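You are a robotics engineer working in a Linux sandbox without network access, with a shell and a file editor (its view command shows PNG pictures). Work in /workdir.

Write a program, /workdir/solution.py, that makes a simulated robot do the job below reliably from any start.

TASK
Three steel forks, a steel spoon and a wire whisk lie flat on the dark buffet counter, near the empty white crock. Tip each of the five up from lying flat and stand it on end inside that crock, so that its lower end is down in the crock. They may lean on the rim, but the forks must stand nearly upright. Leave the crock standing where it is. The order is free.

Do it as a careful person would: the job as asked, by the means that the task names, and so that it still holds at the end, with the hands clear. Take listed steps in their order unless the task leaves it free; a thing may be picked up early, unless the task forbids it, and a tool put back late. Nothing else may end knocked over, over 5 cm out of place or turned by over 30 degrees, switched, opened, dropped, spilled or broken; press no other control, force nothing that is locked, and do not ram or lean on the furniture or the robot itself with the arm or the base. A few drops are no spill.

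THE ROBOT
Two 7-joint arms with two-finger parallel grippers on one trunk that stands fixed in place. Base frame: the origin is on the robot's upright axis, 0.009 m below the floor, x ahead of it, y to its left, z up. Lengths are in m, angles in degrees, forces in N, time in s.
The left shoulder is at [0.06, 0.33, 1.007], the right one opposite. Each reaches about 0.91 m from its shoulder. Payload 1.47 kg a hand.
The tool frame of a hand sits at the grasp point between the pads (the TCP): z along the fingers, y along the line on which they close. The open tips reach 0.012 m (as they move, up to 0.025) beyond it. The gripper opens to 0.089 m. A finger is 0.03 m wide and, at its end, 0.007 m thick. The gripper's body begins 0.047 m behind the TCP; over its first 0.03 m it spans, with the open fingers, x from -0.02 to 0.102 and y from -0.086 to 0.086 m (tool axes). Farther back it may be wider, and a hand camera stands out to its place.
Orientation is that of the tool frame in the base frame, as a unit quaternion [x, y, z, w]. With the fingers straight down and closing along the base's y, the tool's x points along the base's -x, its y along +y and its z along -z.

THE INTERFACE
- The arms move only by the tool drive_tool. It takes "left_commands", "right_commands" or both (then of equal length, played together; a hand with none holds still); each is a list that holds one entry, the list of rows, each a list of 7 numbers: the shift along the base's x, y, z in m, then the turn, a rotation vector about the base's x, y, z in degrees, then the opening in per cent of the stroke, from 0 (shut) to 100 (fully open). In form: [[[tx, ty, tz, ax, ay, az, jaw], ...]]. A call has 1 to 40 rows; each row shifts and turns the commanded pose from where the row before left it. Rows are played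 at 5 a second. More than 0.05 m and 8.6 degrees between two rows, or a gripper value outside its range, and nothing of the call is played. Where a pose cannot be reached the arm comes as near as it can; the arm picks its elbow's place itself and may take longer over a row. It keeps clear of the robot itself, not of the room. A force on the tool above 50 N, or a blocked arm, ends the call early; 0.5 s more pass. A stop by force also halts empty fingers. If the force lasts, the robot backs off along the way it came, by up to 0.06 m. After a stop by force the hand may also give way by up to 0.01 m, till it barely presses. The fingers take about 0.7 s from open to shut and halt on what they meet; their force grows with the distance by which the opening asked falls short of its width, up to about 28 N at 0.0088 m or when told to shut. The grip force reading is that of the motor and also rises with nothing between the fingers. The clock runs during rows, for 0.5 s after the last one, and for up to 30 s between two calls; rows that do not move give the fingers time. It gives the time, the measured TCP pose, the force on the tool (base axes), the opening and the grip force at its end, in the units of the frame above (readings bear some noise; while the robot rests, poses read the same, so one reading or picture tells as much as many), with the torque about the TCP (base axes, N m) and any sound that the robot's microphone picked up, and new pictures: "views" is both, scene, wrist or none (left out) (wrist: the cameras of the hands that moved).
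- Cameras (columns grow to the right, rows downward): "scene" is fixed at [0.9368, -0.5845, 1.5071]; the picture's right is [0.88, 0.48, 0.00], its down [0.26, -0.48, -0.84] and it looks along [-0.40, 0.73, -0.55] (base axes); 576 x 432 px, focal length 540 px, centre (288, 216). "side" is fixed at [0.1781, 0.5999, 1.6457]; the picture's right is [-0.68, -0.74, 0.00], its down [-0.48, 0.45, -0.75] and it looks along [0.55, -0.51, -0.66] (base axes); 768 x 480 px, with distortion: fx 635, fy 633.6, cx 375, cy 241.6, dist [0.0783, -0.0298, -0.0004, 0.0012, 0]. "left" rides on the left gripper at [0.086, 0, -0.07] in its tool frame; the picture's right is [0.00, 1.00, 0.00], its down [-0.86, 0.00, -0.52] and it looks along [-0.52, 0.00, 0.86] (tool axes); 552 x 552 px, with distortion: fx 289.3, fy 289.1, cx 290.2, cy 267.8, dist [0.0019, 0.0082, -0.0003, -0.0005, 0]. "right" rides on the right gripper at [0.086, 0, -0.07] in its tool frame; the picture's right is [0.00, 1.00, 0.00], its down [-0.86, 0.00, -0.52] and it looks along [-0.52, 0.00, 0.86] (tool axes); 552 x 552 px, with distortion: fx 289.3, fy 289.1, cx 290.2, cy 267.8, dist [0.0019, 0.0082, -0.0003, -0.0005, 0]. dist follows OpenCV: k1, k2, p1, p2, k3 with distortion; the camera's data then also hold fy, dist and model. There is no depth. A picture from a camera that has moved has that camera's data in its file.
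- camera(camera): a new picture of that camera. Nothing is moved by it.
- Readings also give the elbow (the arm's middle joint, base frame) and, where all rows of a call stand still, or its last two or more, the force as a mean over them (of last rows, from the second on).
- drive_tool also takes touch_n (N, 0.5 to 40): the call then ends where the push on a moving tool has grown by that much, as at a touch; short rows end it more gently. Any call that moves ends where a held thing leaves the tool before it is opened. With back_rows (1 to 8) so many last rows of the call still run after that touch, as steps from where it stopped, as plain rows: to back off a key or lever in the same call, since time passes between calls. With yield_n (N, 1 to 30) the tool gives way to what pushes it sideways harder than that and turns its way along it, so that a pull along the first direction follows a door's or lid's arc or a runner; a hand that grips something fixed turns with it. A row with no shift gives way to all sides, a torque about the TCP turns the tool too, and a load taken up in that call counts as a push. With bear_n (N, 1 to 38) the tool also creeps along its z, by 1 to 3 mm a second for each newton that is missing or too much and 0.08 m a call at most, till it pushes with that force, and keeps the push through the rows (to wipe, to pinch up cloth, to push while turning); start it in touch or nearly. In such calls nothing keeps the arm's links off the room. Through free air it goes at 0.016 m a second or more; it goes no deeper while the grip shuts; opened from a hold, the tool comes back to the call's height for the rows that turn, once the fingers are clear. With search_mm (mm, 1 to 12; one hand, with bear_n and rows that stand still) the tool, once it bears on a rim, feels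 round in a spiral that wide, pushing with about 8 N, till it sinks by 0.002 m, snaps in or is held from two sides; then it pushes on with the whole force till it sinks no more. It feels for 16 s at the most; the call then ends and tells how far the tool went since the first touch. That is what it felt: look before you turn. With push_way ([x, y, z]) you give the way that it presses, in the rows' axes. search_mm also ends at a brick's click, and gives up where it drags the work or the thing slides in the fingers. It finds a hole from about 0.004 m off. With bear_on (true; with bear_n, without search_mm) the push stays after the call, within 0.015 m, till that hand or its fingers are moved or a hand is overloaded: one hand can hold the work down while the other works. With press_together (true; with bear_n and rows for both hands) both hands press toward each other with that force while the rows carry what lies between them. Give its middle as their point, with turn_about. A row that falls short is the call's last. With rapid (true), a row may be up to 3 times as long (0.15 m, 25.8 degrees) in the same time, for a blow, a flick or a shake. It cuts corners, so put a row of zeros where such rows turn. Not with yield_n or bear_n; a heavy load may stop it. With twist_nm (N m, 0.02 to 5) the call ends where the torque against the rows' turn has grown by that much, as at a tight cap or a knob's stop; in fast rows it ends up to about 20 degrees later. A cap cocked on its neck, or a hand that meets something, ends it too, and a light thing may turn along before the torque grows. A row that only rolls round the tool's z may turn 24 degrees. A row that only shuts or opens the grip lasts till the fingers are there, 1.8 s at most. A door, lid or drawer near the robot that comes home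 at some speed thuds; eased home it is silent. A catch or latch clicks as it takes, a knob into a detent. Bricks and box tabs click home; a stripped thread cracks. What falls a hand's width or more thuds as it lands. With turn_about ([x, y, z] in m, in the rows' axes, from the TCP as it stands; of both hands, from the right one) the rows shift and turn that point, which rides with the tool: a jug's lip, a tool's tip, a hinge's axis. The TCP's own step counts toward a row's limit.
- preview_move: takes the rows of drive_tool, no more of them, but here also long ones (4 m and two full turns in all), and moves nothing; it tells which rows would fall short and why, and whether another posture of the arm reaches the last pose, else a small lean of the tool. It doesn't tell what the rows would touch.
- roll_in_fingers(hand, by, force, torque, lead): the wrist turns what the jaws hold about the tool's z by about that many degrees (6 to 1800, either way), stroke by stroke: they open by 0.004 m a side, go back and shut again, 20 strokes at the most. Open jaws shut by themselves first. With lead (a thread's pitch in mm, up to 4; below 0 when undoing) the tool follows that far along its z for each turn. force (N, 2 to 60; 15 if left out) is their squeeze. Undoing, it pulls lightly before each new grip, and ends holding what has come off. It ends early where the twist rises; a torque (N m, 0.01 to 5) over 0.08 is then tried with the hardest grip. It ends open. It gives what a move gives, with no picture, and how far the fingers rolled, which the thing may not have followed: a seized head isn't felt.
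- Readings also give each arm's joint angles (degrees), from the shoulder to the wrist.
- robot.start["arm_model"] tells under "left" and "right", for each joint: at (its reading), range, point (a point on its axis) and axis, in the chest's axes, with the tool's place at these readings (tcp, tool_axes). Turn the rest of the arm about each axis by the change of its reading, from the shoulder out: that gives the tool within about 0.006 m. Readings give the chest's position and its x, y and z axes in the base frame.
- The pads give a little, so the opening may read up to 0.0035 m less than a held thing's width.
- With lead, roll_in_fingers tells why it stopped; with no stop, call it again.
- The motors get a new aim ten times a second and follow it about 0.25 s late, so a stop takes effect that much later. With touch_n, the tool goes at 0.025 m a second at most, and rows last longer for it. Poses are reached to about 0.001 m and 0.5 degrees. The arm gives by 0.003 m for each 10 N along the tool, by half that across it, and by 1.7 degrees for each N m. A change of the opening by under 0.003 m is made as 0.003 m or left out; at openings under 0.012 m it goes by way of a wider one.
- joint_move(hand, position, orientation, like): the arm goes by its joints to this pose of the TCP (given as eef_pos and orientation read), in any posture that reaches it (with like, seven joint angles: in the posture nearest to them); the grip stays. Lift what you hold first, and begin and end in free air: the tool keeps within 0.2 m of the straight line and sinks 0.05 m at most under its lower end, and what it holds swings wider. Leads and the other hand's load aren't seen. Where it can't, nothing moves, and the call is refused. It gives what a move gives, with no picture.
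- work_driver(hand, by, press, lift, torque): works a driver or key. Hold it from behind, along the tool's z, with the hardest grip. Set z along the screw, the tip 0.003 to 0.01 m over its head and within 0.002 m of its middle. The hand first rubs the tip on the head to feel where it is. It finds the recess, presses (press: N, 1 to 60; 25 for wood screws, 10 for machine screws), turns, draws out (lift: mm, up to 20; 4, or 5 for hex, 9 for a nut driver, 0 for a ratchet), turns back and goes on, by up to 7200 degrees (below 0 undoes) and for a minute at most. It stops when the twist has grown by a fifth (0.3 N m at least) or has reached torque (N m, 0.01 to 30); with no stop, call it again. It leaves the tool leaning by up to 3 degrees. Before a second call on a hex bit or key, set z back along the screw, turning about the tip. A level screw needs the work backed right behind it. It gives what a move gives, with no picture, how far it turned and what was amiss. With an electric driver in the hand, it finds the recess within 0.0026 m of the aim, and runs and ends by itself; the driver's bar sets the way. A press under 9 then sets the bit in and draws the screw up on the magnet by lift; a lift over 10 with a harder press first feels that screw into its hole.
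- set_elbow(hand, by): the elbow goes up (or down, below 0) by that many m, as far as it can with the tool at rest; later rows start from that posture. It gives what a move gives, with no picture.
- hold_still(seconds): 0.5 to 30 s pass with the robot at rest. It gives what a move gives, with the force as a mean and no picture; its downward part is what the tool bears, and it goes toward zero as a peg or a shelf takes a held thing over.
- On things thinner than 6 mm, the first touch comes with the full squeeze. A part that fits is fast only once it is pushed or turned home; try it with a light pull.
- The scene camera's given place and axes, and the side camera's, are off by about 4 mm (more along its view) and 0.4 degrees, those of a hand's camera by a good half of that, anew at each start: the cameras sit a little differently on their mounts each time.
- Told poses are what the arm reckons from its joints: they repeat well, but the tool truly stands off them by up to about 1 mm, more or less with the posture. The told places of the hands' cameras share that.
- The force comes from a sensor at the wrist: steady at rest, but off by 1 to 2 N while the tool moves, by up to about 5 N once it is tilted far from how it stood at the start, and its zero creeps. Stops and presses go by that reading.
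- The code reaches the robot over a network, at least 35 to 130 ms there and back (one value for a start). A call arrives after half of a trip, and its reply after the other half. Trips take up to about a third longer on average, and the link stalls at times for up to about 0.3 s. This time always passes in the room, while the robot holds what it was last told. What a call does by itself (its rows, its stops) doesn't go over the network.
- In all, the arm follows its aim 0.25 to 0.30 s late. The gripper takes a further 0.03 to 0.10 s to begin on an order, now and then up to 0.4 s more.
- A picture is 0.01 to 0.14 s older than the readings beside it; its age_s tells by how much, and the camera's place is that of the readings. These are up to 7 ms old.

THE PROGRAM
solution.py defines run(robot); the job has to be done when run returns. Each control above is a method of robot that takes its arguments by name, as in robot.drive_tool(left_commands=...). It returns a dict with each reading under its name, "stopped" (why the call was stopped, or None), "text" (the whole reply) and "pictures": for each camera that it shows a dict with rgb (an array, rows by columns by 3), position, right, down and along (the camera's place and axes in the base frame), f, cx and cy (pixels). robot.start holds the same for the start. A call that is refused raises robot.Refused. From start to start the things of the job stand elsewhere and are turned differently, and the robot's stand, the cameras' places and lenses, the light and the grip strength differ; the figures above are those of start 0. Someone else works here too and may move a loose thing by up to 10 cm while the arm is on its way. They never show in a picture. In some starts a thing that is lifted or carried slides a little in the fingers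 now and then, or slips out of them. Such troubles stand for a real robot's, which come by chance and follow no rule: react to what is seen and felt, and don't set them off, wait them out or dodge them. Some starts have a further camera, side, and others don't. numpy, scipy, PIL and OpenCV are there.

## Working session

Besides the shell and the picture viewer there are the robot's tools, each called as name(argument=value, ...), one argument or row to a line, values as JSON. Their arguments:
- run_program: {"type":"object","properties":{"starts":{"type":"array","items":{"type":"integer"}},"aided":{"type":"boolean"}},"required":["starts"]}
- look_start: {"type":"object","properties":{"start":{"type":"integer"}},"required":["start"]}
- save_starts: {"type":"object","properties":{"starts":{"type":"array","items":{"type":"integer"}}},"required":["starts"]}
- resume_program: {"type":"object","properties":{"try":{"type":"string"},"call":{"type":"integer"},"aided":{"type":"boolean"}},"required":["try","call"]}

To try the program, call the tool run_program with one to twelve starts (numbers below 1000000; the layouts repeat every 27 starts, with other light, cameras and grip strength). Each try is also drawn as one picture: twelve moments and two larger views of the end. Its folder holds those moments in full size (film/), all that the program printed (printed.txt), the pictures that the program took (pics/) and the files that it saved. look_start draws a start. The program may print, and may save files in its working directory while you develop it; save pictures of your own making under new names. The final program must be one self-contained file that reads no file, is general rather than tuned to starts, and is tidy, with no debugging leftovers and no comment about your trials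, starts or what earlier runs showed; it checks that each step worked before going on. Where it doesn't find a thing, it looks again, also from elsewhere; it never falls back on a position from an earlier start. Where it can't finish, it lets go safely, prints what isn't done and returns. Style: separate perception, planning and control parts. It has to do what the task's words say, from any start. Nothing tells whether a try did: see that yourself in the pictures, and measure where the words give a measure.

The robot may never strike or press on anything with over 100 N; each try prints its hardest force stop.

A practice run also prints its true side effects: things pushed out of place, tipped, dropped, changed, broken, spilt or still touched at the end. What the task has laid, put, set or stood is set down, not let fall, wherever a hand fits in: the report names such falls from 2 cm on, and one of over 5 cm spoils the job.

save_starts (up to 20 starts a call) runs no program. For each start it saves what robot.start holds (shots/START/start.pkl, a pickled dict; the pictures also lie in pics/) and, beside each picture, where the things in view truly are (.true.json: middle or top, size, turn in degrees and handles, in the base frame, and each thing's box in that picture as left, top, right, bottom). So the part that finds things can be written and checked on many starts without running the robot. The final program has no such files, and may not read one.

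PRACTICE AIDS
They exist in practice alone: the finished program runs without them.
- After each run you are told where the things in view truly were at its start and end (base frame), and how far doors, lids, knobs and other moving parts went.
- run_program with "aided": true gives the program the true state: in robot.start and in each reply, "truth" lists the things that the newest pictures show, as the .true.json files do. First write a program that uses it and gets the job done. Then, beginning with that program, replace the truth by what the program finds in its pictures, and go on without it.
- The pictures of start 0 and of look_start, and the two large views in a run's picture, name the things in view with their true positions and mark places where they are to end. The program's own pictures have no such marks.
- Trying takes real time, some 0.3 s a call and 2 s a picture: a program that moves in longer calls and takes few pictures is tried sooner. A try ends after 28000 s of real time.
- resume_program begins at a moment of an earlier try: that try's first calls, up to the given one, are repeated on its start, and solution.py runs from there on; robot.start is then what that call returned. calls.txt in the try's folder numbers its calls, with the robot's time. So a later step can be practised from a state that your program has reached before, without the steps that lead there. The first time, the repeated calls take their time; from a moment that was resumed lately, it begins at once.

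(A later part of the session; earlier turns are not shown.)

```bash
cd /workdir && cat dev/b.sh && wc -l src/* && cat src/a_head.py src/b_see.py
```

```text
#!/bin/bash
cd /workdir; cat src/*.py > solution.py
if [ "$1" != final ]; then echo "_run=run" >> solution.py; cat dev/z_log.py >> solution.py; fi
python3 -m py_compile solution.py && wc -l solution.py; python3 -m pyflakes solution.py 2>/dev/null
  123 src/a_head.py
  125 src/b_see.py
  158 src/c_find.py
   71 src/e_kin.py
  232 src/f_plan.py
  258 src/g_act.py
  967 total
"""Stands three forks, a spoon and a whisk on end in the cutlery crock.

One arm finds the things with its hand camera, takes each by the end nearest to it, tips it up
just over the counter and lowers it into the crock until it feels the bottom. The spoon and the
whisk lean on the far rim. The forks go in last, with their feet close to the near wall, which
keeps them nearly upright. Lengths are in m and angles in degrees, joint angles in radians.
"""
import itertools
from dataclasses import dataclass, replace

import cv2
import numpy as np
from scipy import ndimage
from scipy.interpolate import interp1d
from scipy.spatial.distance import cdist
from scipy.spatial.transform import Rotation as Rot, Slerp

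# ======================================================================================
# Geometry and the shapes of the things
# ======================================================================================

UP = np.array([0.0, 0.0, 1.0])
CROCK_RADIUS, CROCK_BORE, CROCK_HEIGHT, CROCK_FLOOR = 0.0545, 0.049, 0.135, 0.006


def unit(v):
    return v / np.linalg.norm(v, axis=-1, keepdims=True)


def level(heading):
    """The level unit vector(s) of that heading."""
    a = np.radians(heading)
    return np.stack([np.cos(a), np.sin(a), np.zeros_like(a)], -1)


def heading_of(v):
    return np.degrees(np.arctan2(v[..., 1], v[..., 0]))


def wrap(angle):
    return (angle + 180) % 360 - 180


def spin(axis, angle):
    return Rot.from_rotvec(np.multiply.outer(angle, axis), degrees=True).as_matrix()


def tool_turn(heading, tilt, roll=0.0):
    """Tool axes with the fingers tilted up from straight down; at roll 0 the camera is on top."""
    return spin(UP, heading) @ spin([0, 1, 0], -tilt) @ np.diag([1.0, -1, -1]) @ spin(UP, roll)


@dataclass
class Pose:
    place: np.ndarray
    turn: np.ndarray

    def __call__(self, points):
        return np.asarray(points) @ self.turn.T + self.place

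    def __matmul__(self, other):
        return Pose(self(other.place), self.turn @ other.turn)

    def inverse(self):
        return Pose(-self.place @ self.turn, self.turn.T)

    def moved(self, shift):
        return Pose(self.place + shift, self.turn)

    def twist_to(self, other):
        return Rot.from_matrix(other.turn @ self.turn.T).as_rotvec(degrees=True)



@dataclass(eq=False)
class Shape:
    """A utensil as it lies: x runs from the handle's end to the head, z is up from the counter."""
    name: str
    x: list
    half_widths: list
    heights: list

    def half_width(self, x):
        return np.interp(x, self.x, self.half_widths)

    def slope(self, x):
        return (self.half_width(x + 0.001) - self.half_width(x - 0.001)) / 0.002

    def spine(self, x):
        return np.stack([x, np.zeros_like(x), np.interp(x, self.x, self.heights)], -1)

    def stations(self, count):
        return np.linspace(self.x[0] + 0.002, self.x[-1] - 0.002, count)


FORK = Shape("fork", [-0.085, -0.076, 0.0155, 0.036, 0.052, 0.085],
             [0.0045, 0.0078, 0.004, 0.010, 0.0117, 0.0112],
             [0.002, 0.002, 0.0125, 0.0055, 0.0025, 0.003])
SPOON = Shape("spoon", [-0.083, -0.073, 0.018, 0.040, 0.047, 0.061, 0.073, 0.081, 0.083],
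              [0.0045, 0.008, 0.004, 0.006, 0.0125, 0.0175, 0.0165, 0.0105, 0.007],
              [0.002, 0.003, 0.013, 0.0055, 0.007, 0.007, 0.007, 0.008, 0.008])
WHISK = Shape("whisk", [-0.144, -0.133, -0.019, -0.015, 0.020, 0.060, 0.085, 0.105, 0.125, 0.138, 0.144],
              [0.005, 0.010, 0.010, 0.005, 0.011, 0.022, 0.0265, 0.027, 0.021, 0.012, 0.002],
              [0.009, 0.010, 0.018, 0.018, 0.020, 0.023, 0.025, 0.026, 0.028, 0.029, 0.029])


@dataclass(eq=False)
class Utensil:
    shape: Shape
    pose: Pose
    score: float = 0.0

    def at(self, x):
        return self.pose(self.shape.spine(x))

    def spine(self, count=15):
        return self.at(self.shape.stations(count))

    def overlap(self, other):
        """The share of its length that runs within the other utensil."""
        gaps = np.linalg.norm(self.spine()[:, None] - other.spine(40), axis=2)
        return (gaps < other.shape.half_width(other.shape.stations(40)) + 0.005).any(1).mean()

# ======================================================================================
# Perception
# ======================================================================================

class View:
    """One picture with its camera. Steel and white glaze are bright in its darkest colour."""

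    def __init__(self, picture, tool=None, opening=None):
        self.origin = np.array(picture["position"], float)
        self.axes = np.array([picture[k] for k in ("right", "down", "along")], float)
        self.focal = np.array([picture["f"], picture.get("fy", picture["f"])])
        self.centre = np.array([picture["cx"], picture["cy"]]) - 0.5
        self.dist = picture.get("dist", np.zeros(5))
        rgb = picture["rgb"].astype(np.float32)
        darkest = rgb.min(2)
        white = rgb[darkest >= np.percentile(darkest, 95)].mean(0)
        self.shine, self.grey = (rgb / white).min(2), (rgb / white).mean(2)
        self.clear = np.ones(darkest.shape, np.uint8)
        if tool is not None:
            self.hide_gripper(tool, opening)
        self.blurred, self.streaks = {}, {}

    def project(self, points):
        local = (points - self.origin) @ self.axes.T
        x, y = np.clip(np.moveaxis(local[..., :2] / np.maximum(local[..., 2:], 1e-4), -1, 0), -1.3, 1.3)
        k1, k2, p1, p2, k3 = self.dist
        r = x * x + y * y
        gain = 1 + r * (k1 + r * (k2 + r * k3))
        bent = [x * gain + 2 * p1 * x * y + p2 * (r + 2 * x * x),
                y * gain + 2 * p2 * x * y + p1 * (r + 2 * y * y)]
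        return np.stack(bent, -1) * self.focal + self.centre

    def hide(self, points):
        """Leaves the outline round these points out of all later readings."""
        cv2.fillConvexPoly(self.clear, cv2.convexHull(self.project(points).round().astype(np.int32)), 0)
        self.blurred, self.streaks = {}, {}

    def hide_gripper(self, tool, opening):
        pad, tip = opening / 2, 0.026 - 1.6 * opening ** 2
        finger = [(pad, tip), (pad + 0.009, tip), (pad + 0.014, tip - 0.02), (pad + 0.014, -0.03), (pad, -0.03)]
        knuckle = [(pad, tip - 0.045), (pad + 0.017, tip - 0.045), (0.055 + pad / 2, -0.056), (pad, -0.06)]
        for side, part in itertools.product((-1, 1), (finger, knuckle)):
            self.hide(tool([(x, side * y, z) for x in (-0.016, 0.016) for y, z in part]))
        self.clear[int(self.project(tool([0.022, 0, -0.039]))[1]):] = 0

    def read(self, image, pixels):
        """The image's values at these pixels; NaN outside it."""
        flat = pixels.reshape(-1, 2)
        grid = np.pad(flat, ((0, -len(flat) % 1024), (0, 0))).astype(np.float32).reshape(-1, 1024, 2)
        values = cv2.remap(image, grid, None, cv2.INTER_LINEAR, borderValue=np.nan)
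        return values.ravel()[:len(flat)].reshape(pixels.shape[:-1])

    def brightness(self, points, blur=0.7):
        """The shine at these places in the room; NaN where they are not seen."""
        if blur not in self.blurred:
            self.blurred[blur] = np.where(self.clear, cv2.GaussianBlur(self.shine, (0, 0), blur), np.nan)
        return self.read(self.blurred[blur], self.project(points))

    def grain(self, points, along, across, blur):
        """From 1 where the picture's streaks run along at these places, to -1 where they run across."""
        if blur not in self.streaks:
            rows, columns = np.gradient(np.log(cv2.GaussianBlur(self.grey, (0, 0), 0.7) + 0.05))
            self.streaks[blur] = [np.where(self.clear, cv2.GaussianBlur(product, (0, 0), blur), np.nan)
                                  for product in (columns * columns, columns * rows, rows * rows)]
        pixels = self.project(points)
        xx, xy, yy = (self.read(image, pixels) for image in self.streaks[blur])
        changes = []
        for way in (along, across):
            x, y = np.moveaxis(self.project(points + 0.001 * way) - pixels, -1, 0)
            changes.append((xx + 2e-4) * x * x + 2 * xy * x * y + (yy + 2e-4) * y * y + 1e-12)
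        return (changes[1] - changes[0]) / (changes[1] + changes[0])


def climb(score, guess, spread, rounds=10, count=160):
    """Cross-entropy search for the parameters of highest score; gives them and their score."""
    random = np.random.default_rng(0)
    best = mean = np.array(guess, float)
    cover = np.diag(np.square(spread))
    for _ in range(rounds):
        trials = np.vstack([best, random.multivariate_normal(mean, cover, count)])
        scores = score(trials)
        elite = trials[np.argsort(-scores)[:count // 8]]
        best, mean, cover = elite[0], elite.mean(0), 0.25 * cover + 0.75 * np.cov(elite.T)
    return best, scores.max()


def crock_contrast(view, bases, gap, count):
    """For each place of the crock's base: how well its white outline shows in the view."""
    away = heading_of(bases - view.origin)[:, None]
    spread = np.linalg.norm((bases - view.origin)[:, :2], axis=1)[:, None]
    flank = 90 + np.degrees(np.arcsin(np.minimum(1, CROCK_RADIUS / spread)))
    share = np.concatenate([np.linspace(-1, 1, 2 * count), np.ones(count), -np.ones(count)])
    height = np.concatenate([np.ones(2 * count), np.tile(np.linspace(0.2, 0.9, count), 2)])
    outward = level(away + flank * share)
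    points = bases[:, None] + CROCK_RADIUS * outward + CROCK_HEIGHT * height[:, None] * UP
    rim = slice(0, 2 * count)
    outward[:, rim] = unit(np.cross(points[:, rim] - view.origin, np.cross(UP, outward[:, rim])))
    step = view.brightness(points - gap * outward) - view.brightness(points + gap * outward)
    return np.nan_to_num(np.tanh(step / 0.4)).mean(1)


def find_crock(views):
    """Searches the space before the robot; gives the middle of the crock's base, or None."""
    bases = np.mgrid[0.4:1.1:0.01, -0.9:0.9:0.01, 0.76:0.95:0.015].reshape(3, -1).T
    ring = np.vstack([0.03 * level(np.arange(0, 360, 60)) + z * UP for z in (0.03, 0.07, 0.11)])
    bases = bases[sum(v.brightness(bases + 0.07 * UP, 2.0) > 0.4 for v in views) >= 2]
    if not len(bases):
        return None

    def shown(bases, gap):
        return np.array([crock_contrast(v, bases, gap, 5) * (v.brightness(bases[:, None] + ring) > 0.35).mean(1)
                         for v in views])

    guess = bases[np.argmax(shown(bases, 0.012).sum(0))]
    base, _ = climb(lambda b: shown(b, 0.008).sum(0), guess, [0.008] * 3)
    return base if shown(base[None], 0.008).max() > 0.5 else None


def fit_crock(views, base, reach=0.01, rise=1e-6):
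    """Refines the crock's place within about that reach and rise; gives it and how well it shows."""
    for gap, spread in ((max(reach / 3, 0.005), [reach, reach, rise]), (0.0015, [0.003, 0.003, rise / 2])):
        base, score = climb(lambda b: sum(crock_contrast(v, b, gap, 15) for v in views), base, spread)
    return base, score / len(views)
```

```bash
cd /workdir && cat src/c_find.py src/e_kin.py
```

```text
CELL = 0.0025


def mean_seen(values, axis=0):
    return np.nansum(values, axis) / np.maximum(np.isfinite(values).sum(axis), 1)


def outline(shape, count):
    """Points on the edge of a fork or spoon, and the outward directions there."""
    x = shape.stations(count)
    points, outward = [], []
    for side in (-1, 1):
        points.append(shape.spine(x) + np.outer(shape.half_width(x), [0, side, 0]))
        outward.append(unit(np.outer(-shape.slope(x), [1, 0, 0]) + [0, side, 0]))
        end = side * shape.x[-1]
        points.append(shape.spine(end) + np.outer([-0.85, -0.28, 0.28, 0.85], [0, shape.half_width(end), 0]))
        outward.append(np.tile([side, 0, 0], (4, 1)))
    return np.vstack(points), np.vstack(outward)


def flatware_likeness(shape, views, places, turns, coarse, either_way=False):
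    """For each pose: how clearly the outline shows, as brighter than the ground or either way."""
    points, outward = outline(shape, 30)
    gap, blur = (0.003, 1.5) if coarse else (0.001, 0.7)
    inner, outer = (places[:, None] + (points + g * outward) @ turns.transpose(0, 2, 1) for g in (-gap, gap))
    steps = np.array([np.log((v.brightness(inner, blur) + 0.1) / (v.brightness(outer, blur) + 0.1)) for v in views])
    return mean_seen(np.tanh((np.abs(steps) if either_way else steps) / 0.6)).mean(1)


def whisk_probes():
    """Stations along the whisk, offsets across it, the directions of the grain there, and weights."""
    def patch(x, shares, weight, fan=0, margin=0.0, angle=0.0):
        x, share = (a.ravel() for a in np.meshgrid(x, shares))
        return [x, share * (WHISK.half_width(x) + margin),
                angle + fan * np.degrees(np.arctan(share * WHISK.slope(x))), np.full(len(x), weight / len(x))]

    handle, wires = np.linspace(-0.127, -0.027, 10), np.linspace(-0.005, 0.14, 20)
    return np.hstack([patch(handle, [-0.9, -0.3, 0.3, 0.9], 0.4),
                      patch(handle, [-1, 1], -0.4, margin=0.008),
                      patch([-0.133, -0.018, 0.141], [-0.5, 0.5], 0.06, angle=90),
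                      patch(wires, [-0.95, -0.6, 0.6, 0.95], 1.3, fan=1),
                      patch(wires, [-0.95, -0.6, 0.6, 0.95], -0.8, fan=-1),  # a straight edge does not fan out
                      patch(wires, [-1, 1], -0.5, fan=1, margin=0.008)])


def whisk_likeness(views, places, turns, coarse):
    """For each pose: how well the pictures' grain follows the handle and wires, and only them."""
    x, offset, angle, weight = whisk_probes()
    cos, sin, _ = level(angle).T[..., None]
    spine, axis = places[:, None] + WHISK.spine(x) @ turns.transpose(0, 2, 1), turns[:, None, :, 0]
    grains = []
    for view in views:
        sideways = unit(np.cross(axis, places[:, None] - view.origin))
        grains.append(view.grain(spine + offset[:, None] * sideways, cos * axis + sin * sideways,
                                 cos * sideways - sin * axis, 3.0 if coarse else 1.5))
    return mean_seen(np.array(grains)) @ weight


def fit_utensil(guess, views, spread, pivot=0.0, either_way=False):
    """Refines a pose by shifts and turns of about that spread, in its own axes at that station."""
    shape, centre = guess.shape, guess.shape.spine(pivot)

    def poses(changes):
        turns = guess.pose.turn @ Rot.from_rotvec(changes[:, 3:], degrees=True).as_matrix()
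        return guess.pose(centre + changes[:, :3]) - turns @ centre, turns

    def likeness(steps, coarse):
        if shape is WHISK:
            return whisk_likeness(views, *poses(steps * spread), coarse)
        return flatware_likeness(shape, views, *poses(steps * spread), coarse, either_way)

    best = np.zeros(6)
    for coarse, width in ((True, 1.0), (False, 0.3)):
        best, _ = climb(lambda s: likeness(s, coarse) - 0.004 * (s ** 2).sum(1), best, [width] * 6, 7)
    places, turns = poses(best[None] * spread)
    return Utensil(shape, Pose(places[0], turns[0]), likeness(best[None], shape is not WHISK)[0])


def scan(shape, grid, plans, probes, weights):
    """Slides and turns probes over plans of the counter; gives the poses of highest weighted sum."""
    half = int(np.abs(probes).max() / CELL) + 5
    axes = unit(np.array([grid[1, 0], grid[0, 1]]) - grid[0, 0])
    headings, scores = np.arange(0, 360, 4.0), []
    for heading in headings:
        cells = tuple((axes @ spin(UP, heading) @ probes.T / CELL).round().astype(int) + half)
        scores.append(0)
        for plan, weight in zip(plans, weights(heading)):
            kernel = np.zeros((2 * half + 1,) * 2, np.float32)
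            np.add.at(kernel, cells, weight)
            scores[-1] += cv2.filter2D(plan.astype(np.float32), -1, kernel, borderType=cv2.BORDER_CONSTANT)
    top, which = np.max(scores, 0), np.argmax(scores, 0)
    peaks = sorted(zip(*np.nonzero(top == ndimage.maximum_filter(top, 7))), key=lambda cell: -top[cell])
    return distinct(Utensil(shape, Pose(grid[p], spin(UP, headings[which[p]])), top[p]) for p in peaks[:60])


def distinct(utensils):
    """Of utensils that lie in one place, keeps the one that shows best."""
    kept = []
    for utensil in sorted(utensils, key=lambda u: -u.score):
        if all(utensil.overlap(other) < 0.35 for other in kept):
            kept.append(utensil)
    return kept


def plan_grid(middle, heading, near, far, half_width):
    """Places on the counter in rows across that heading."""
    return middle + np.moveaxis(np.mgrid[near:far:CELL, -half_width:half_width:CELL], 0, -1) @ spin(UP, heading).T[:2]


def plan_grain(views, grid):
    """The grain at these places, along the base's x and along its diagonal."""
    return [mean_seen(np.array([v.grain(grid, level(a), level(a + 90), 2.0) for v in views])) for a in (0.0, 45.0)]


def find_counter(views, crock):
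    """The pose of the counter's front edge before the crock; its x points into the counter."""
    edges = []
    for heading in heading_of(crock) + np.arange(-36, 37, 1.5):
        grid = plan_grid(crock, heading, -0.4, -0.12, 0.3)[:, ::4]
        grains = [v.grain(grid, level(heading + 90), level(heading), 1.5) for v in views]
        streaks = np.nan_to_num(np.fmin.reduce(grains)).mean(1)
        edges.append((streaks.max(), Pose(grid[streaks.argmax()].mean(0), spin(UP, heading))))
    return max(edges, key=lambda edge: edge[0])[1]


LYING = np.array([0.008, 0.003, 0.003, 0, 0, 3])


def search_grid(counter):
    return plan_grid(counter.place, heading_of(counter.turn[:, 0]), -0.06, 0.44, 0.55)


def on_counter(utensil, counter):
    return counter.inverse()(utensil.pose.place)[0] > 0.005


def find_flatware(views, counter):
    """What looks like a fork or spoon lying on the counter, the clearest first."""
    grid = search_grid(counter)
    dimmest = np.fmin.reduce([v.brightness(grid + 0.006 * UP) for v in views])  # glare is not in all views
    points, outward = outline(FORK, 30)
    seeds = scan(FORK, grid, [np.nan_to_num(np.log((dimmest + 0.1) / 0.3))],
                 np.vstack([points - 0.003 * outward, points + 0.005 * outward]),
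                 lambda heading: [np.repeat([1, -1], len(points)) / len(points)])
    seeds = [seed for seed in seeds if seed.score > 0.3 and on_counter(seed, counter)][:7]
    return distinct(fit_utensil(Utensil(shape, seed.pose @ Pose(np.zeros(3), spin(UP, way))), views, LYING * 1.5)
                    for seed in seeds for shape in (FORK, SPOON) for way in (0, 180))


def find_whisk(views, counter):
    """What looks like the whisk lying on the counter, the clearest first."""
    grid = search_grid(counter)
    x, offset, angle, weight = whisk_probes()
    seeds = scan(WHISK, grid, plan_grain(views, grid + 0.02 * UP), np.column_stack([x, offset, 0 * x]),
                 lambda heading: level(2 * (heading + angle)).T * weight)
    return distinct(fit_utensil(seed, views, LYING) for seed in seeds[:4] if on_counter(seed, counter))


# ======================================================================================
# Planning
# ======================================================================================

class Kinematics:
    """Forward and inverse kinematics of one arm, for many postures at once (radians)."""

    def __init__(self, start, side):
        model = start["arm_model"][side]
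        chest, axes = np.array(start["chest position"]), np.array(start["chest axes"])
        self.at = np.radians(model["at"])
        low, high = np.array(model["range"]).T
        self.low = np.radians(np.maximum(low + 10, [-180, -180, -180, -180, -115, -52, -180]))
        self.high = np.radians(np.minimum(high - 10, [180, 180, 180, 180, 115, 180, 180]))
        self.points = chest + np.array(model["point"]) @ axes
        self.axes = np.array(model["axis"]) @ axes
        self.axes /= np.linalg.norm(self.axes, axis=1, keepdims=True)
        self.tcp = chest + np.array(model["tcp"]) @ axes
        self.tool = Rot.from_matrix((np.array(model["tool_axes"]) @ axes).T).as_matrix()
        self.shoulder = self.points[0]
        self.cross = np.array([np.cross(np.eye(3), a) for a in self.axes])

    def forward(self, q):
        """TCP places, tool axes, joint places and joint axes for the postures q (n x 7)."""
        turn, shift = np.tile(np.eye(3), (len(q), 1, 1)), np.zeros((len(q), 3))
        points, axes = [], []
        for point, axis, k, angle in zip(self.points, self.axes, self.cross, (q - self.at).T):
            points.append(turn @ point + shift)
            axes.append(turn @ axis)
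            angle = angle[:, None, None]
            turn = turn @ (np.eye(3) + np.sin(angle) * k + (1 - np.cos(angle)) * (k @ k))
            shift = points[-1] - turn @ point
        return turn @ self.tcp + shift, turn @ self.tool, np.stack(points, 1), np.stack(axes, 1)

    def descend(self, q, place, turn, steps, relax=0.0, lever=0.25):
        """Damped least squares toward a pose; relax draws the elbow up, lever weighs the turn."""
        for step in range(steps + 1):
            tcp, tool, points, axes = self.forward(q)
            twist = Rot.from_matrix(turn @ tool.transpose(0, 2, 1)).as_rotvec()
            error = np.hstack([place - tcp, lever * twist])
            if step == steps:
                return q, np.linalg.norm(error, axis=1)
            jac = np.concatenate([np.cross(axes, tcp[:, None] - points), lever * axes], 2)
            wish = -relax * (step < steps - 6) * self.strain_slope(q)
            rest = error - np.einsum("nji,nj->ni", jac, wish)
            normal = jac.transpose(0, 2, 1) @ jac + 2e-4 * np.eye(6)
            change = wish + (jac @ np.linalg.solve(normal, rest[..., None]))[..., 0]
            change /= np.maximum(1, np.abs(change).max(1, keepdims=True) / 0.4)
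            q = np.clip(q + change, self.low, self.high)

    EASE = np.array([0.0, 0.0, 0.6, 0.0, 0.25, 0.0, 0.0])

    def overshoot(self, q):
        return q - np.clip(q, self.low + 0.3, self.high - 0.3)

    def strain(self, q):
        return (self.EASE * q**2 + 4 * self.overshoot(q)**2).sum(-1)

    def strain_slope(self, q):
        return self.EASE * q + 4 * self.overshoot(q)

    def postures(self, place, turn):
        """Postures that reach the pose, the easiest first."""
        d = place - self.shoulder
        heading = np.arctan2(d[1], d[0]) * np.sign(self.axes[0][2])
        seeds = np.array([[heading, 0.3, 0, 1.8, q5, 0.5, q7] for q5 in (-1, 0, 1) for q7 in (-2.2, 0, 2.2)])
        q, error = self.descend(seeds, place, turn, 40, 0.3)
        q = q[error < 5e-4]
        return q[np.argsort(self.strain(q))]
```

```bash
cd /workdir && cat src/f_plan.py
```

```text
def hand_balls(opening):
    """The gripper as rows of x, y, z and radius in the tool's axes."""
    pad, tip = opening / 2, 0.025 - 1.6 * opening ** 2
    balls = [(0.09, 0, -0.08, 0.026), (0.06, 0, -0.115, 0.02), (-0.043, 0, -0.098, 0.023)]
    balls += [(0, 0, z, 0.042) for z in (-0.11, -0.15, -0.19, -0.23, -0.27)]
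    for side in (-1, 1):
        balls += [(x, side * (pad + 0.004), tip - 0.004, 0.004) for x in (-0.011, 0, 0.011)]
        balls += [(x, side * (pad + 0.006), z, 0.006) for x in (-0.009, 0.009) for z in (0.006, -0.01)]
        balls += [(0, side * (pad + 0.016), -0.03, 0.016), (0, side * (0.035 + pad / 2), -0.055, 0.02),
                  (0, side * 0.02, -0.075, 0.034)]
    return np.array(balls)


def utensil_balls(utensil):
    """The utensil as rows of x, y, z and radius."""
    if utensil.shape is WHISK:
        x = WHISK.stations(24)
        return np.column_stack([utensil.at(x), WHISK.half_width(x)])
    points = utensil.pose(outline(utensil.shape, 20)[0])
    return np.column_stack([points, np.full(len(points), 0.0015)])


def carried(balls, pose):
    return np.column_stack([pose(balls[:, :3]), balls[:, 3]])


@dataclass
class Scene:
    """What is known of the room. Whatever is on the counter behind the crock counts as a wall."""
    counter: Pose
    crock: np.ndarray
    lying: list
    standing: list
    idle_hand: np.ndarray

    def gap(self, balls, lying=True):
        """The least gap between these balls and the things of the scene."""
        centres, radii = balls[:, :3], balls[:, 3]
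        x, y, z = ((centres - self.crock) @ self.counter.turn).T
        beside = np.maximum(np.hypot(x, y) - CROCK_RADIUS, CROCK_BORE - np.hypot(x, y))
        gaps = [np.hypot(beside.clip(0), (z - CROCK_HEIGHT).clip(0)), np.where(z > 0.1, 0.125 - x, 1)]
        others = np.vstack([self.idle_hand] + [utensil_balls(u) for u in self.standing + self.lying * lying])
        gaps.append((cdist(centres, others[:, :3]) - others[:, 3]).min(1))
        return (np.min(gaps + [z] * lying, 0) - radii).min()


@dataclass
class Grasp:
    tool: Pose
    held: Utensil  # in the tool's axes
    station: float  # where along the utensil the fingers hold it
    opening: float
    posture: np.ndarray = None  # with the tool at HOVER above its pose

    @property
    def foot(self):
        """The station of the end that goes down."""
        return -np.sign(self.station) * self.held.shape.x[-1]

    def balls(self):
        width = 2 * self.held.shape.half_width(self.station)
        return np.vstack([hand_balls(width), utensil_balls(self.held)])


@dataclass
class Insertion:
    slot: tuple
    way_in: list  # tool poses from above the rim to the crock's floor
    way_out: list
    posture: np.ndarray  # at the first pose


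HOVER = 0.06
SAME_POSTURE = 2.0  # no joint differs by more between postures with the wrist wound the same way
FINGER_CORNER = np.array([-0.015, 0.0, 0.024])
# Places in the crock: bearing from the far side toward the left, and the foot's distance from the middle.
SLOTS = {SPOON: [(-55, 0.018), (-70, 0.018)], WHISK: [(40, -0.003), (65, -0.003)],
         FORK: [(120, 0.026), (-120, 0.026), (180, 0.026)]}


class Planner:
    """Chooses grasps, places in the crock and ways between them that one arm can do."""

    def __init__(self, kinematics, scene):
        self.arm, self.scene = kinematics, scene

    @property
    def outward(self):
        return heading_of(self.scene.crock - self.arm.shoulder)

    def posture_for(self, poses, near, within=np.inf):
        """A posture for the first pose from which the arm can follow the others, or None."""
        first = self.arm.postures(poses[0].place, poses[0].turn)
        first = first[np.abs(first - near).max(1) < within]
        q, cost = first, self.arm.strain(first) + 0.1 * ((first - near) ** 2).sum(1)
        for pose in poses[1:] if len(first) else []:
            after, error = self.arm.descend(q, pose.place, pose.turn, 15)
            q, cost = after, cost + np.where(error < 5e-4, self.arm.strain(after) / len(poses), np.inf)
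        return first[cost.argmin()] if np.isfinite(cost).any() else None

    def flatware_grasps(self, utensil):
        """The fingertips' low corners pinch one end against the counter, pointing to the other."""
        for end, tilt, skew in itertools.product((-1, 1), (45, 38, 52), (0, -10, 10, -20, 20)):
            station = end * (utensil.shape.x[-1] - 0.017)
            heading = heading_of(-end * utensil.pose.turn[:, 0])
            spot = utensil.pose([station, 0, 0])
            square, tool = (Pose(spot - turn @ FINGER_CORNER, turn)
                            for turn in (tool_turn(heading, tilt), tool_turn(heading + skew, tilt)))
            cost = abs(wrap(heading - self.outward)) / 30 + abs(tilt - 45) / 10 + abs(skew) / 8
            opening = 2 * utensil.shape.half_width(station) + 0.018
            yield cost, Grasp(tool, Utensil(utensil.shape, square.inverse() @ utensil.pose), station, opening)

    def whisk_grasps(self, whisk):
        """The fingers take the cone of wires from above, so that the handle can hang down."""
        for way, tilt, cant, station in itertools.product((1, -1), range(-20, 31, 10), (0, -8, 8, -15, 15), (0.04, 0.07)):
            axis = whisk.pose.turn[:, 0]
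            heading = heading_of(way * axis)
            turn = spin(axis, cant) @ tool_turn(heading, tilt)
            tool = Pose(whisk.at(station) - 0.008 * turn[:, 2], turn)
            opening = 2 * WHISK.half_width(station + 0.015) + 0.02
            balls = carried(hand_balls(opening), tool)
            tool = tool.moved(max(0, whisk.pose.place[2] - (balls[:, 2] - balls[:, 3]).min()) * UP)
            cost = abs(wrap(heading - self.outward)) / 90 + abs(tilt) / 20 + abs(cant) / 8 + station / 0.03
            yield cost, Grasp(tool, Utensil(WHISK, tool.inverse() @ whisk.pose), station, opening)

    def grasp(self, utensil, near):
        """The best grasp from which the utensil can also be stood in the crock, or None."""
        choices = self.whisk_grasps(utensil) if utensil.shape is WHISK else self.flatware_grasps(utensil)
        rest = replace(self.scene, lying=[], standing=[u for u in self.scene.standing + self.scene.lying
                                                       if u is not utensil])
        for _, grasp in sorted(choices, key=lambda choice: choice[0]):
            poses = [grasp.tool.moved(HOVER * UP), grasp.tool]
            if all(rest.gap(carried(hand_balls(grasp.opening), pose), False) > 0.001 for pose in poses):
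                grasp.posture = self.posture_for(poses, near)
                if grasp.posture is not None and self.insertion(grasp, grasp.posture):
                    return grasp
        return None

    @staticmethod
    def upright(grasp, foot, heading, toward=0.0, lean=0.0):
        """The tool's pose with the utensil on that foot, leaning that way, and the fingers on that heading."""
        low, high = grasp.held.at(grasp.foot), grasp.held.at(-grasp.foot)
        turn = Rot.align_vectors([UP, level(heading)], [unit(high - low), UP], [1e4, 1])[0].as_matrix()
        turn = spin(level(toward + 90), lean) @ turn
        return Pose(foot - turn @ low, turn)

    def resting_lean(self, grasp, foot, heading, toward):
        """How far the utensil leans that way until it is about to touch the crock's wall."""
        for lean in np.arange(0, 30, 0.5):
            balls = carried(utensil_balls(grasp.held), self.upright(grasp, foot - self.scene.crock, heading, toward, lean))
            x, y, _, radius = balls[balls[:, 2] < CROCK_HEIGHT + 0.004].T
            if (np.hypot(x, y) + radius).max() > CROCK_BORE - 0.002:
                break
        return lean

    def insertion(self, grasp, near, within=np.inf):
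        """The best way to stand the held utensil in a free place in the crock, or None."""
        shape = grasp.held.shape
        on_tines = shape is FORK and grasp.foot > 0
        hand = hand_balls(2 * shape.half_width(grasp.station) + 0.008)
        for slot in SLOTS[shape]:
            bearing, radius = slot
            foot = self.scene.crock + radius * level(self.outward + bearing) + CROCK_FLOOR * UP
            facing = 0 if shape is WHISK else np.clip(wrap(2 * bearing) / 2, -40, 40)
            for ease, swing in itertools.product((0, 2), (0, -10, 10, -20, 20, -30, 30)):
                heading = self.outward + facing + swing
                toward = heading + 180 if on_tines else self.outward + bearing
                lean = self.resting_lean(grasp, foot, heading, toward) - ease
                seated = self.upright(grasp, foot, heading, toward, lean)
                back = seated.moved(-0.06 * seated.turn[:, 2])
                way_out = [back, back.moved(0.04 * UP - 0.04 * level(self.outward))]
                if (self.scene.gap(carried(utensil_balls(grasp.held), seated), False) < 0
                        or any(self.scene.gap(carried(hand, p), False) < 0.003 for p in [seated] + way_out)):
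                    continue
                for tilt_back in (0, 8, 16):
                    way_in = [self.upright(grasp, foot + (CROCK_HEIGHT + 0.01) * UP, heading, self.outward, -tilt_back),
                              self.upright(grasp, foot + 0.06 * UP, heading, toward, lean / 3),
                              seated.moved(0.012 * UP), seated]
                    if all(self.scene.gap(carried(grasp.balls(), pose), False) > 0.002 for pose in way_in[:2]):
                        posture = self.posture_for(way_in + way_out, near, within)
                        if posture is not None:
                            self.dbg = (slot, facing + swing, ease, lean, tilt_back)
                            return Insertion(slot, way_in, way_out, posture)
        return None

    def at_crock(self, ahead, left, up):
        return self.scene.crock + spin(UP, self.outward) @ [ahead, left, up]

    def tipping_poses(self, grasp, heading):
        """Poses with the held utensil on end just over the counter, near where it lay."""
        left = (grasp.tool(grasp.held.pose.place) - self.scene.crock) @ level(self.outward + 90)
        lean = 20 if grasp.held.shape is WHISK else 0
        return [self.upright(grasp, self.at_crock(ahead, side, up), heading, heading, lean)
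                for up in (0.03, 0.075) for ahead in (-0.12, -0.16) for side in (np.clip(left, -0.08, 0.15), -0.08)]

    def showing_poses(self, grasp, heading):
        """Poses with the held utensil beside the rim, where the dark counter is behind it."""
        return [self.upright(grasp, self.at_crock(-0.07, 0, CROCK_HEIGHT + 0.015) + 0.08 * level(heading + side),
                             heading, self.outward, -lean) for lean in (0, 10) for side in (-90, -130, 130)]

    def routes(self, start, goal, balls):
        """Lists of tool poses that lead from one posture to another without touching anything.

        The joints turn evenly while the middle of the hand's load goes straight and its lowest
        point changes height evenly; where that is blocked the way bulges up or toward the robot.
        """
        def swept(q):
            tcp, tool, joints, _ = self.arm.forward(q)
            forearm = np.linspace(joints[:, 3], joints[:, 5], 5, axis=1)
            return tcp, tool, tcp[:, None] + balls[:, :3] @ tool.transpose(0, 2, 1), forearm

        def gaps(q):
            radii = np.append(balls[:, 3], [0.06] * 5)
            return [self.scene.gap(np.column_stack([c, radii])) for c in np.concatenate(swept(q)[2:], 1)]

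        def anchors(centres):
            return np.column_stack([centres[..., :2].mean(1), (centres[..., 2] - balls[:, 3]).min(1)])

        share = np.linspace(0, 1, 25)[:, None]
        needed = min(0.012, *gaps(np.array([start, goal]))) - 0.003
        for up, back in ((0, 0), (0.03, 0), (0.01, 0.05), (0.08, 0.04), (0.05, 0.1), (0.15, 0.1)):
            q = start + share * (goal - start)
            first, last = anchors(swept(q)[2])[[0, -1]]
            wanted = first + share * (last - first)
            wanted += np.sin(np.pi * share) * (up * UP - back * level(self.outward))
            for _ in range(3):
                tcp, tool, centres, _ = swept(q)
                q[1:-1] = self.arm.descend(q, tcp + wanted - anchors(centres), tool, 4, lever=0.05)[0][1:-1]
            if min(gaps(q)) > needed:
                yield [Pose(*pose) for pose in zip(*swept(q[1:])[:2])]
```

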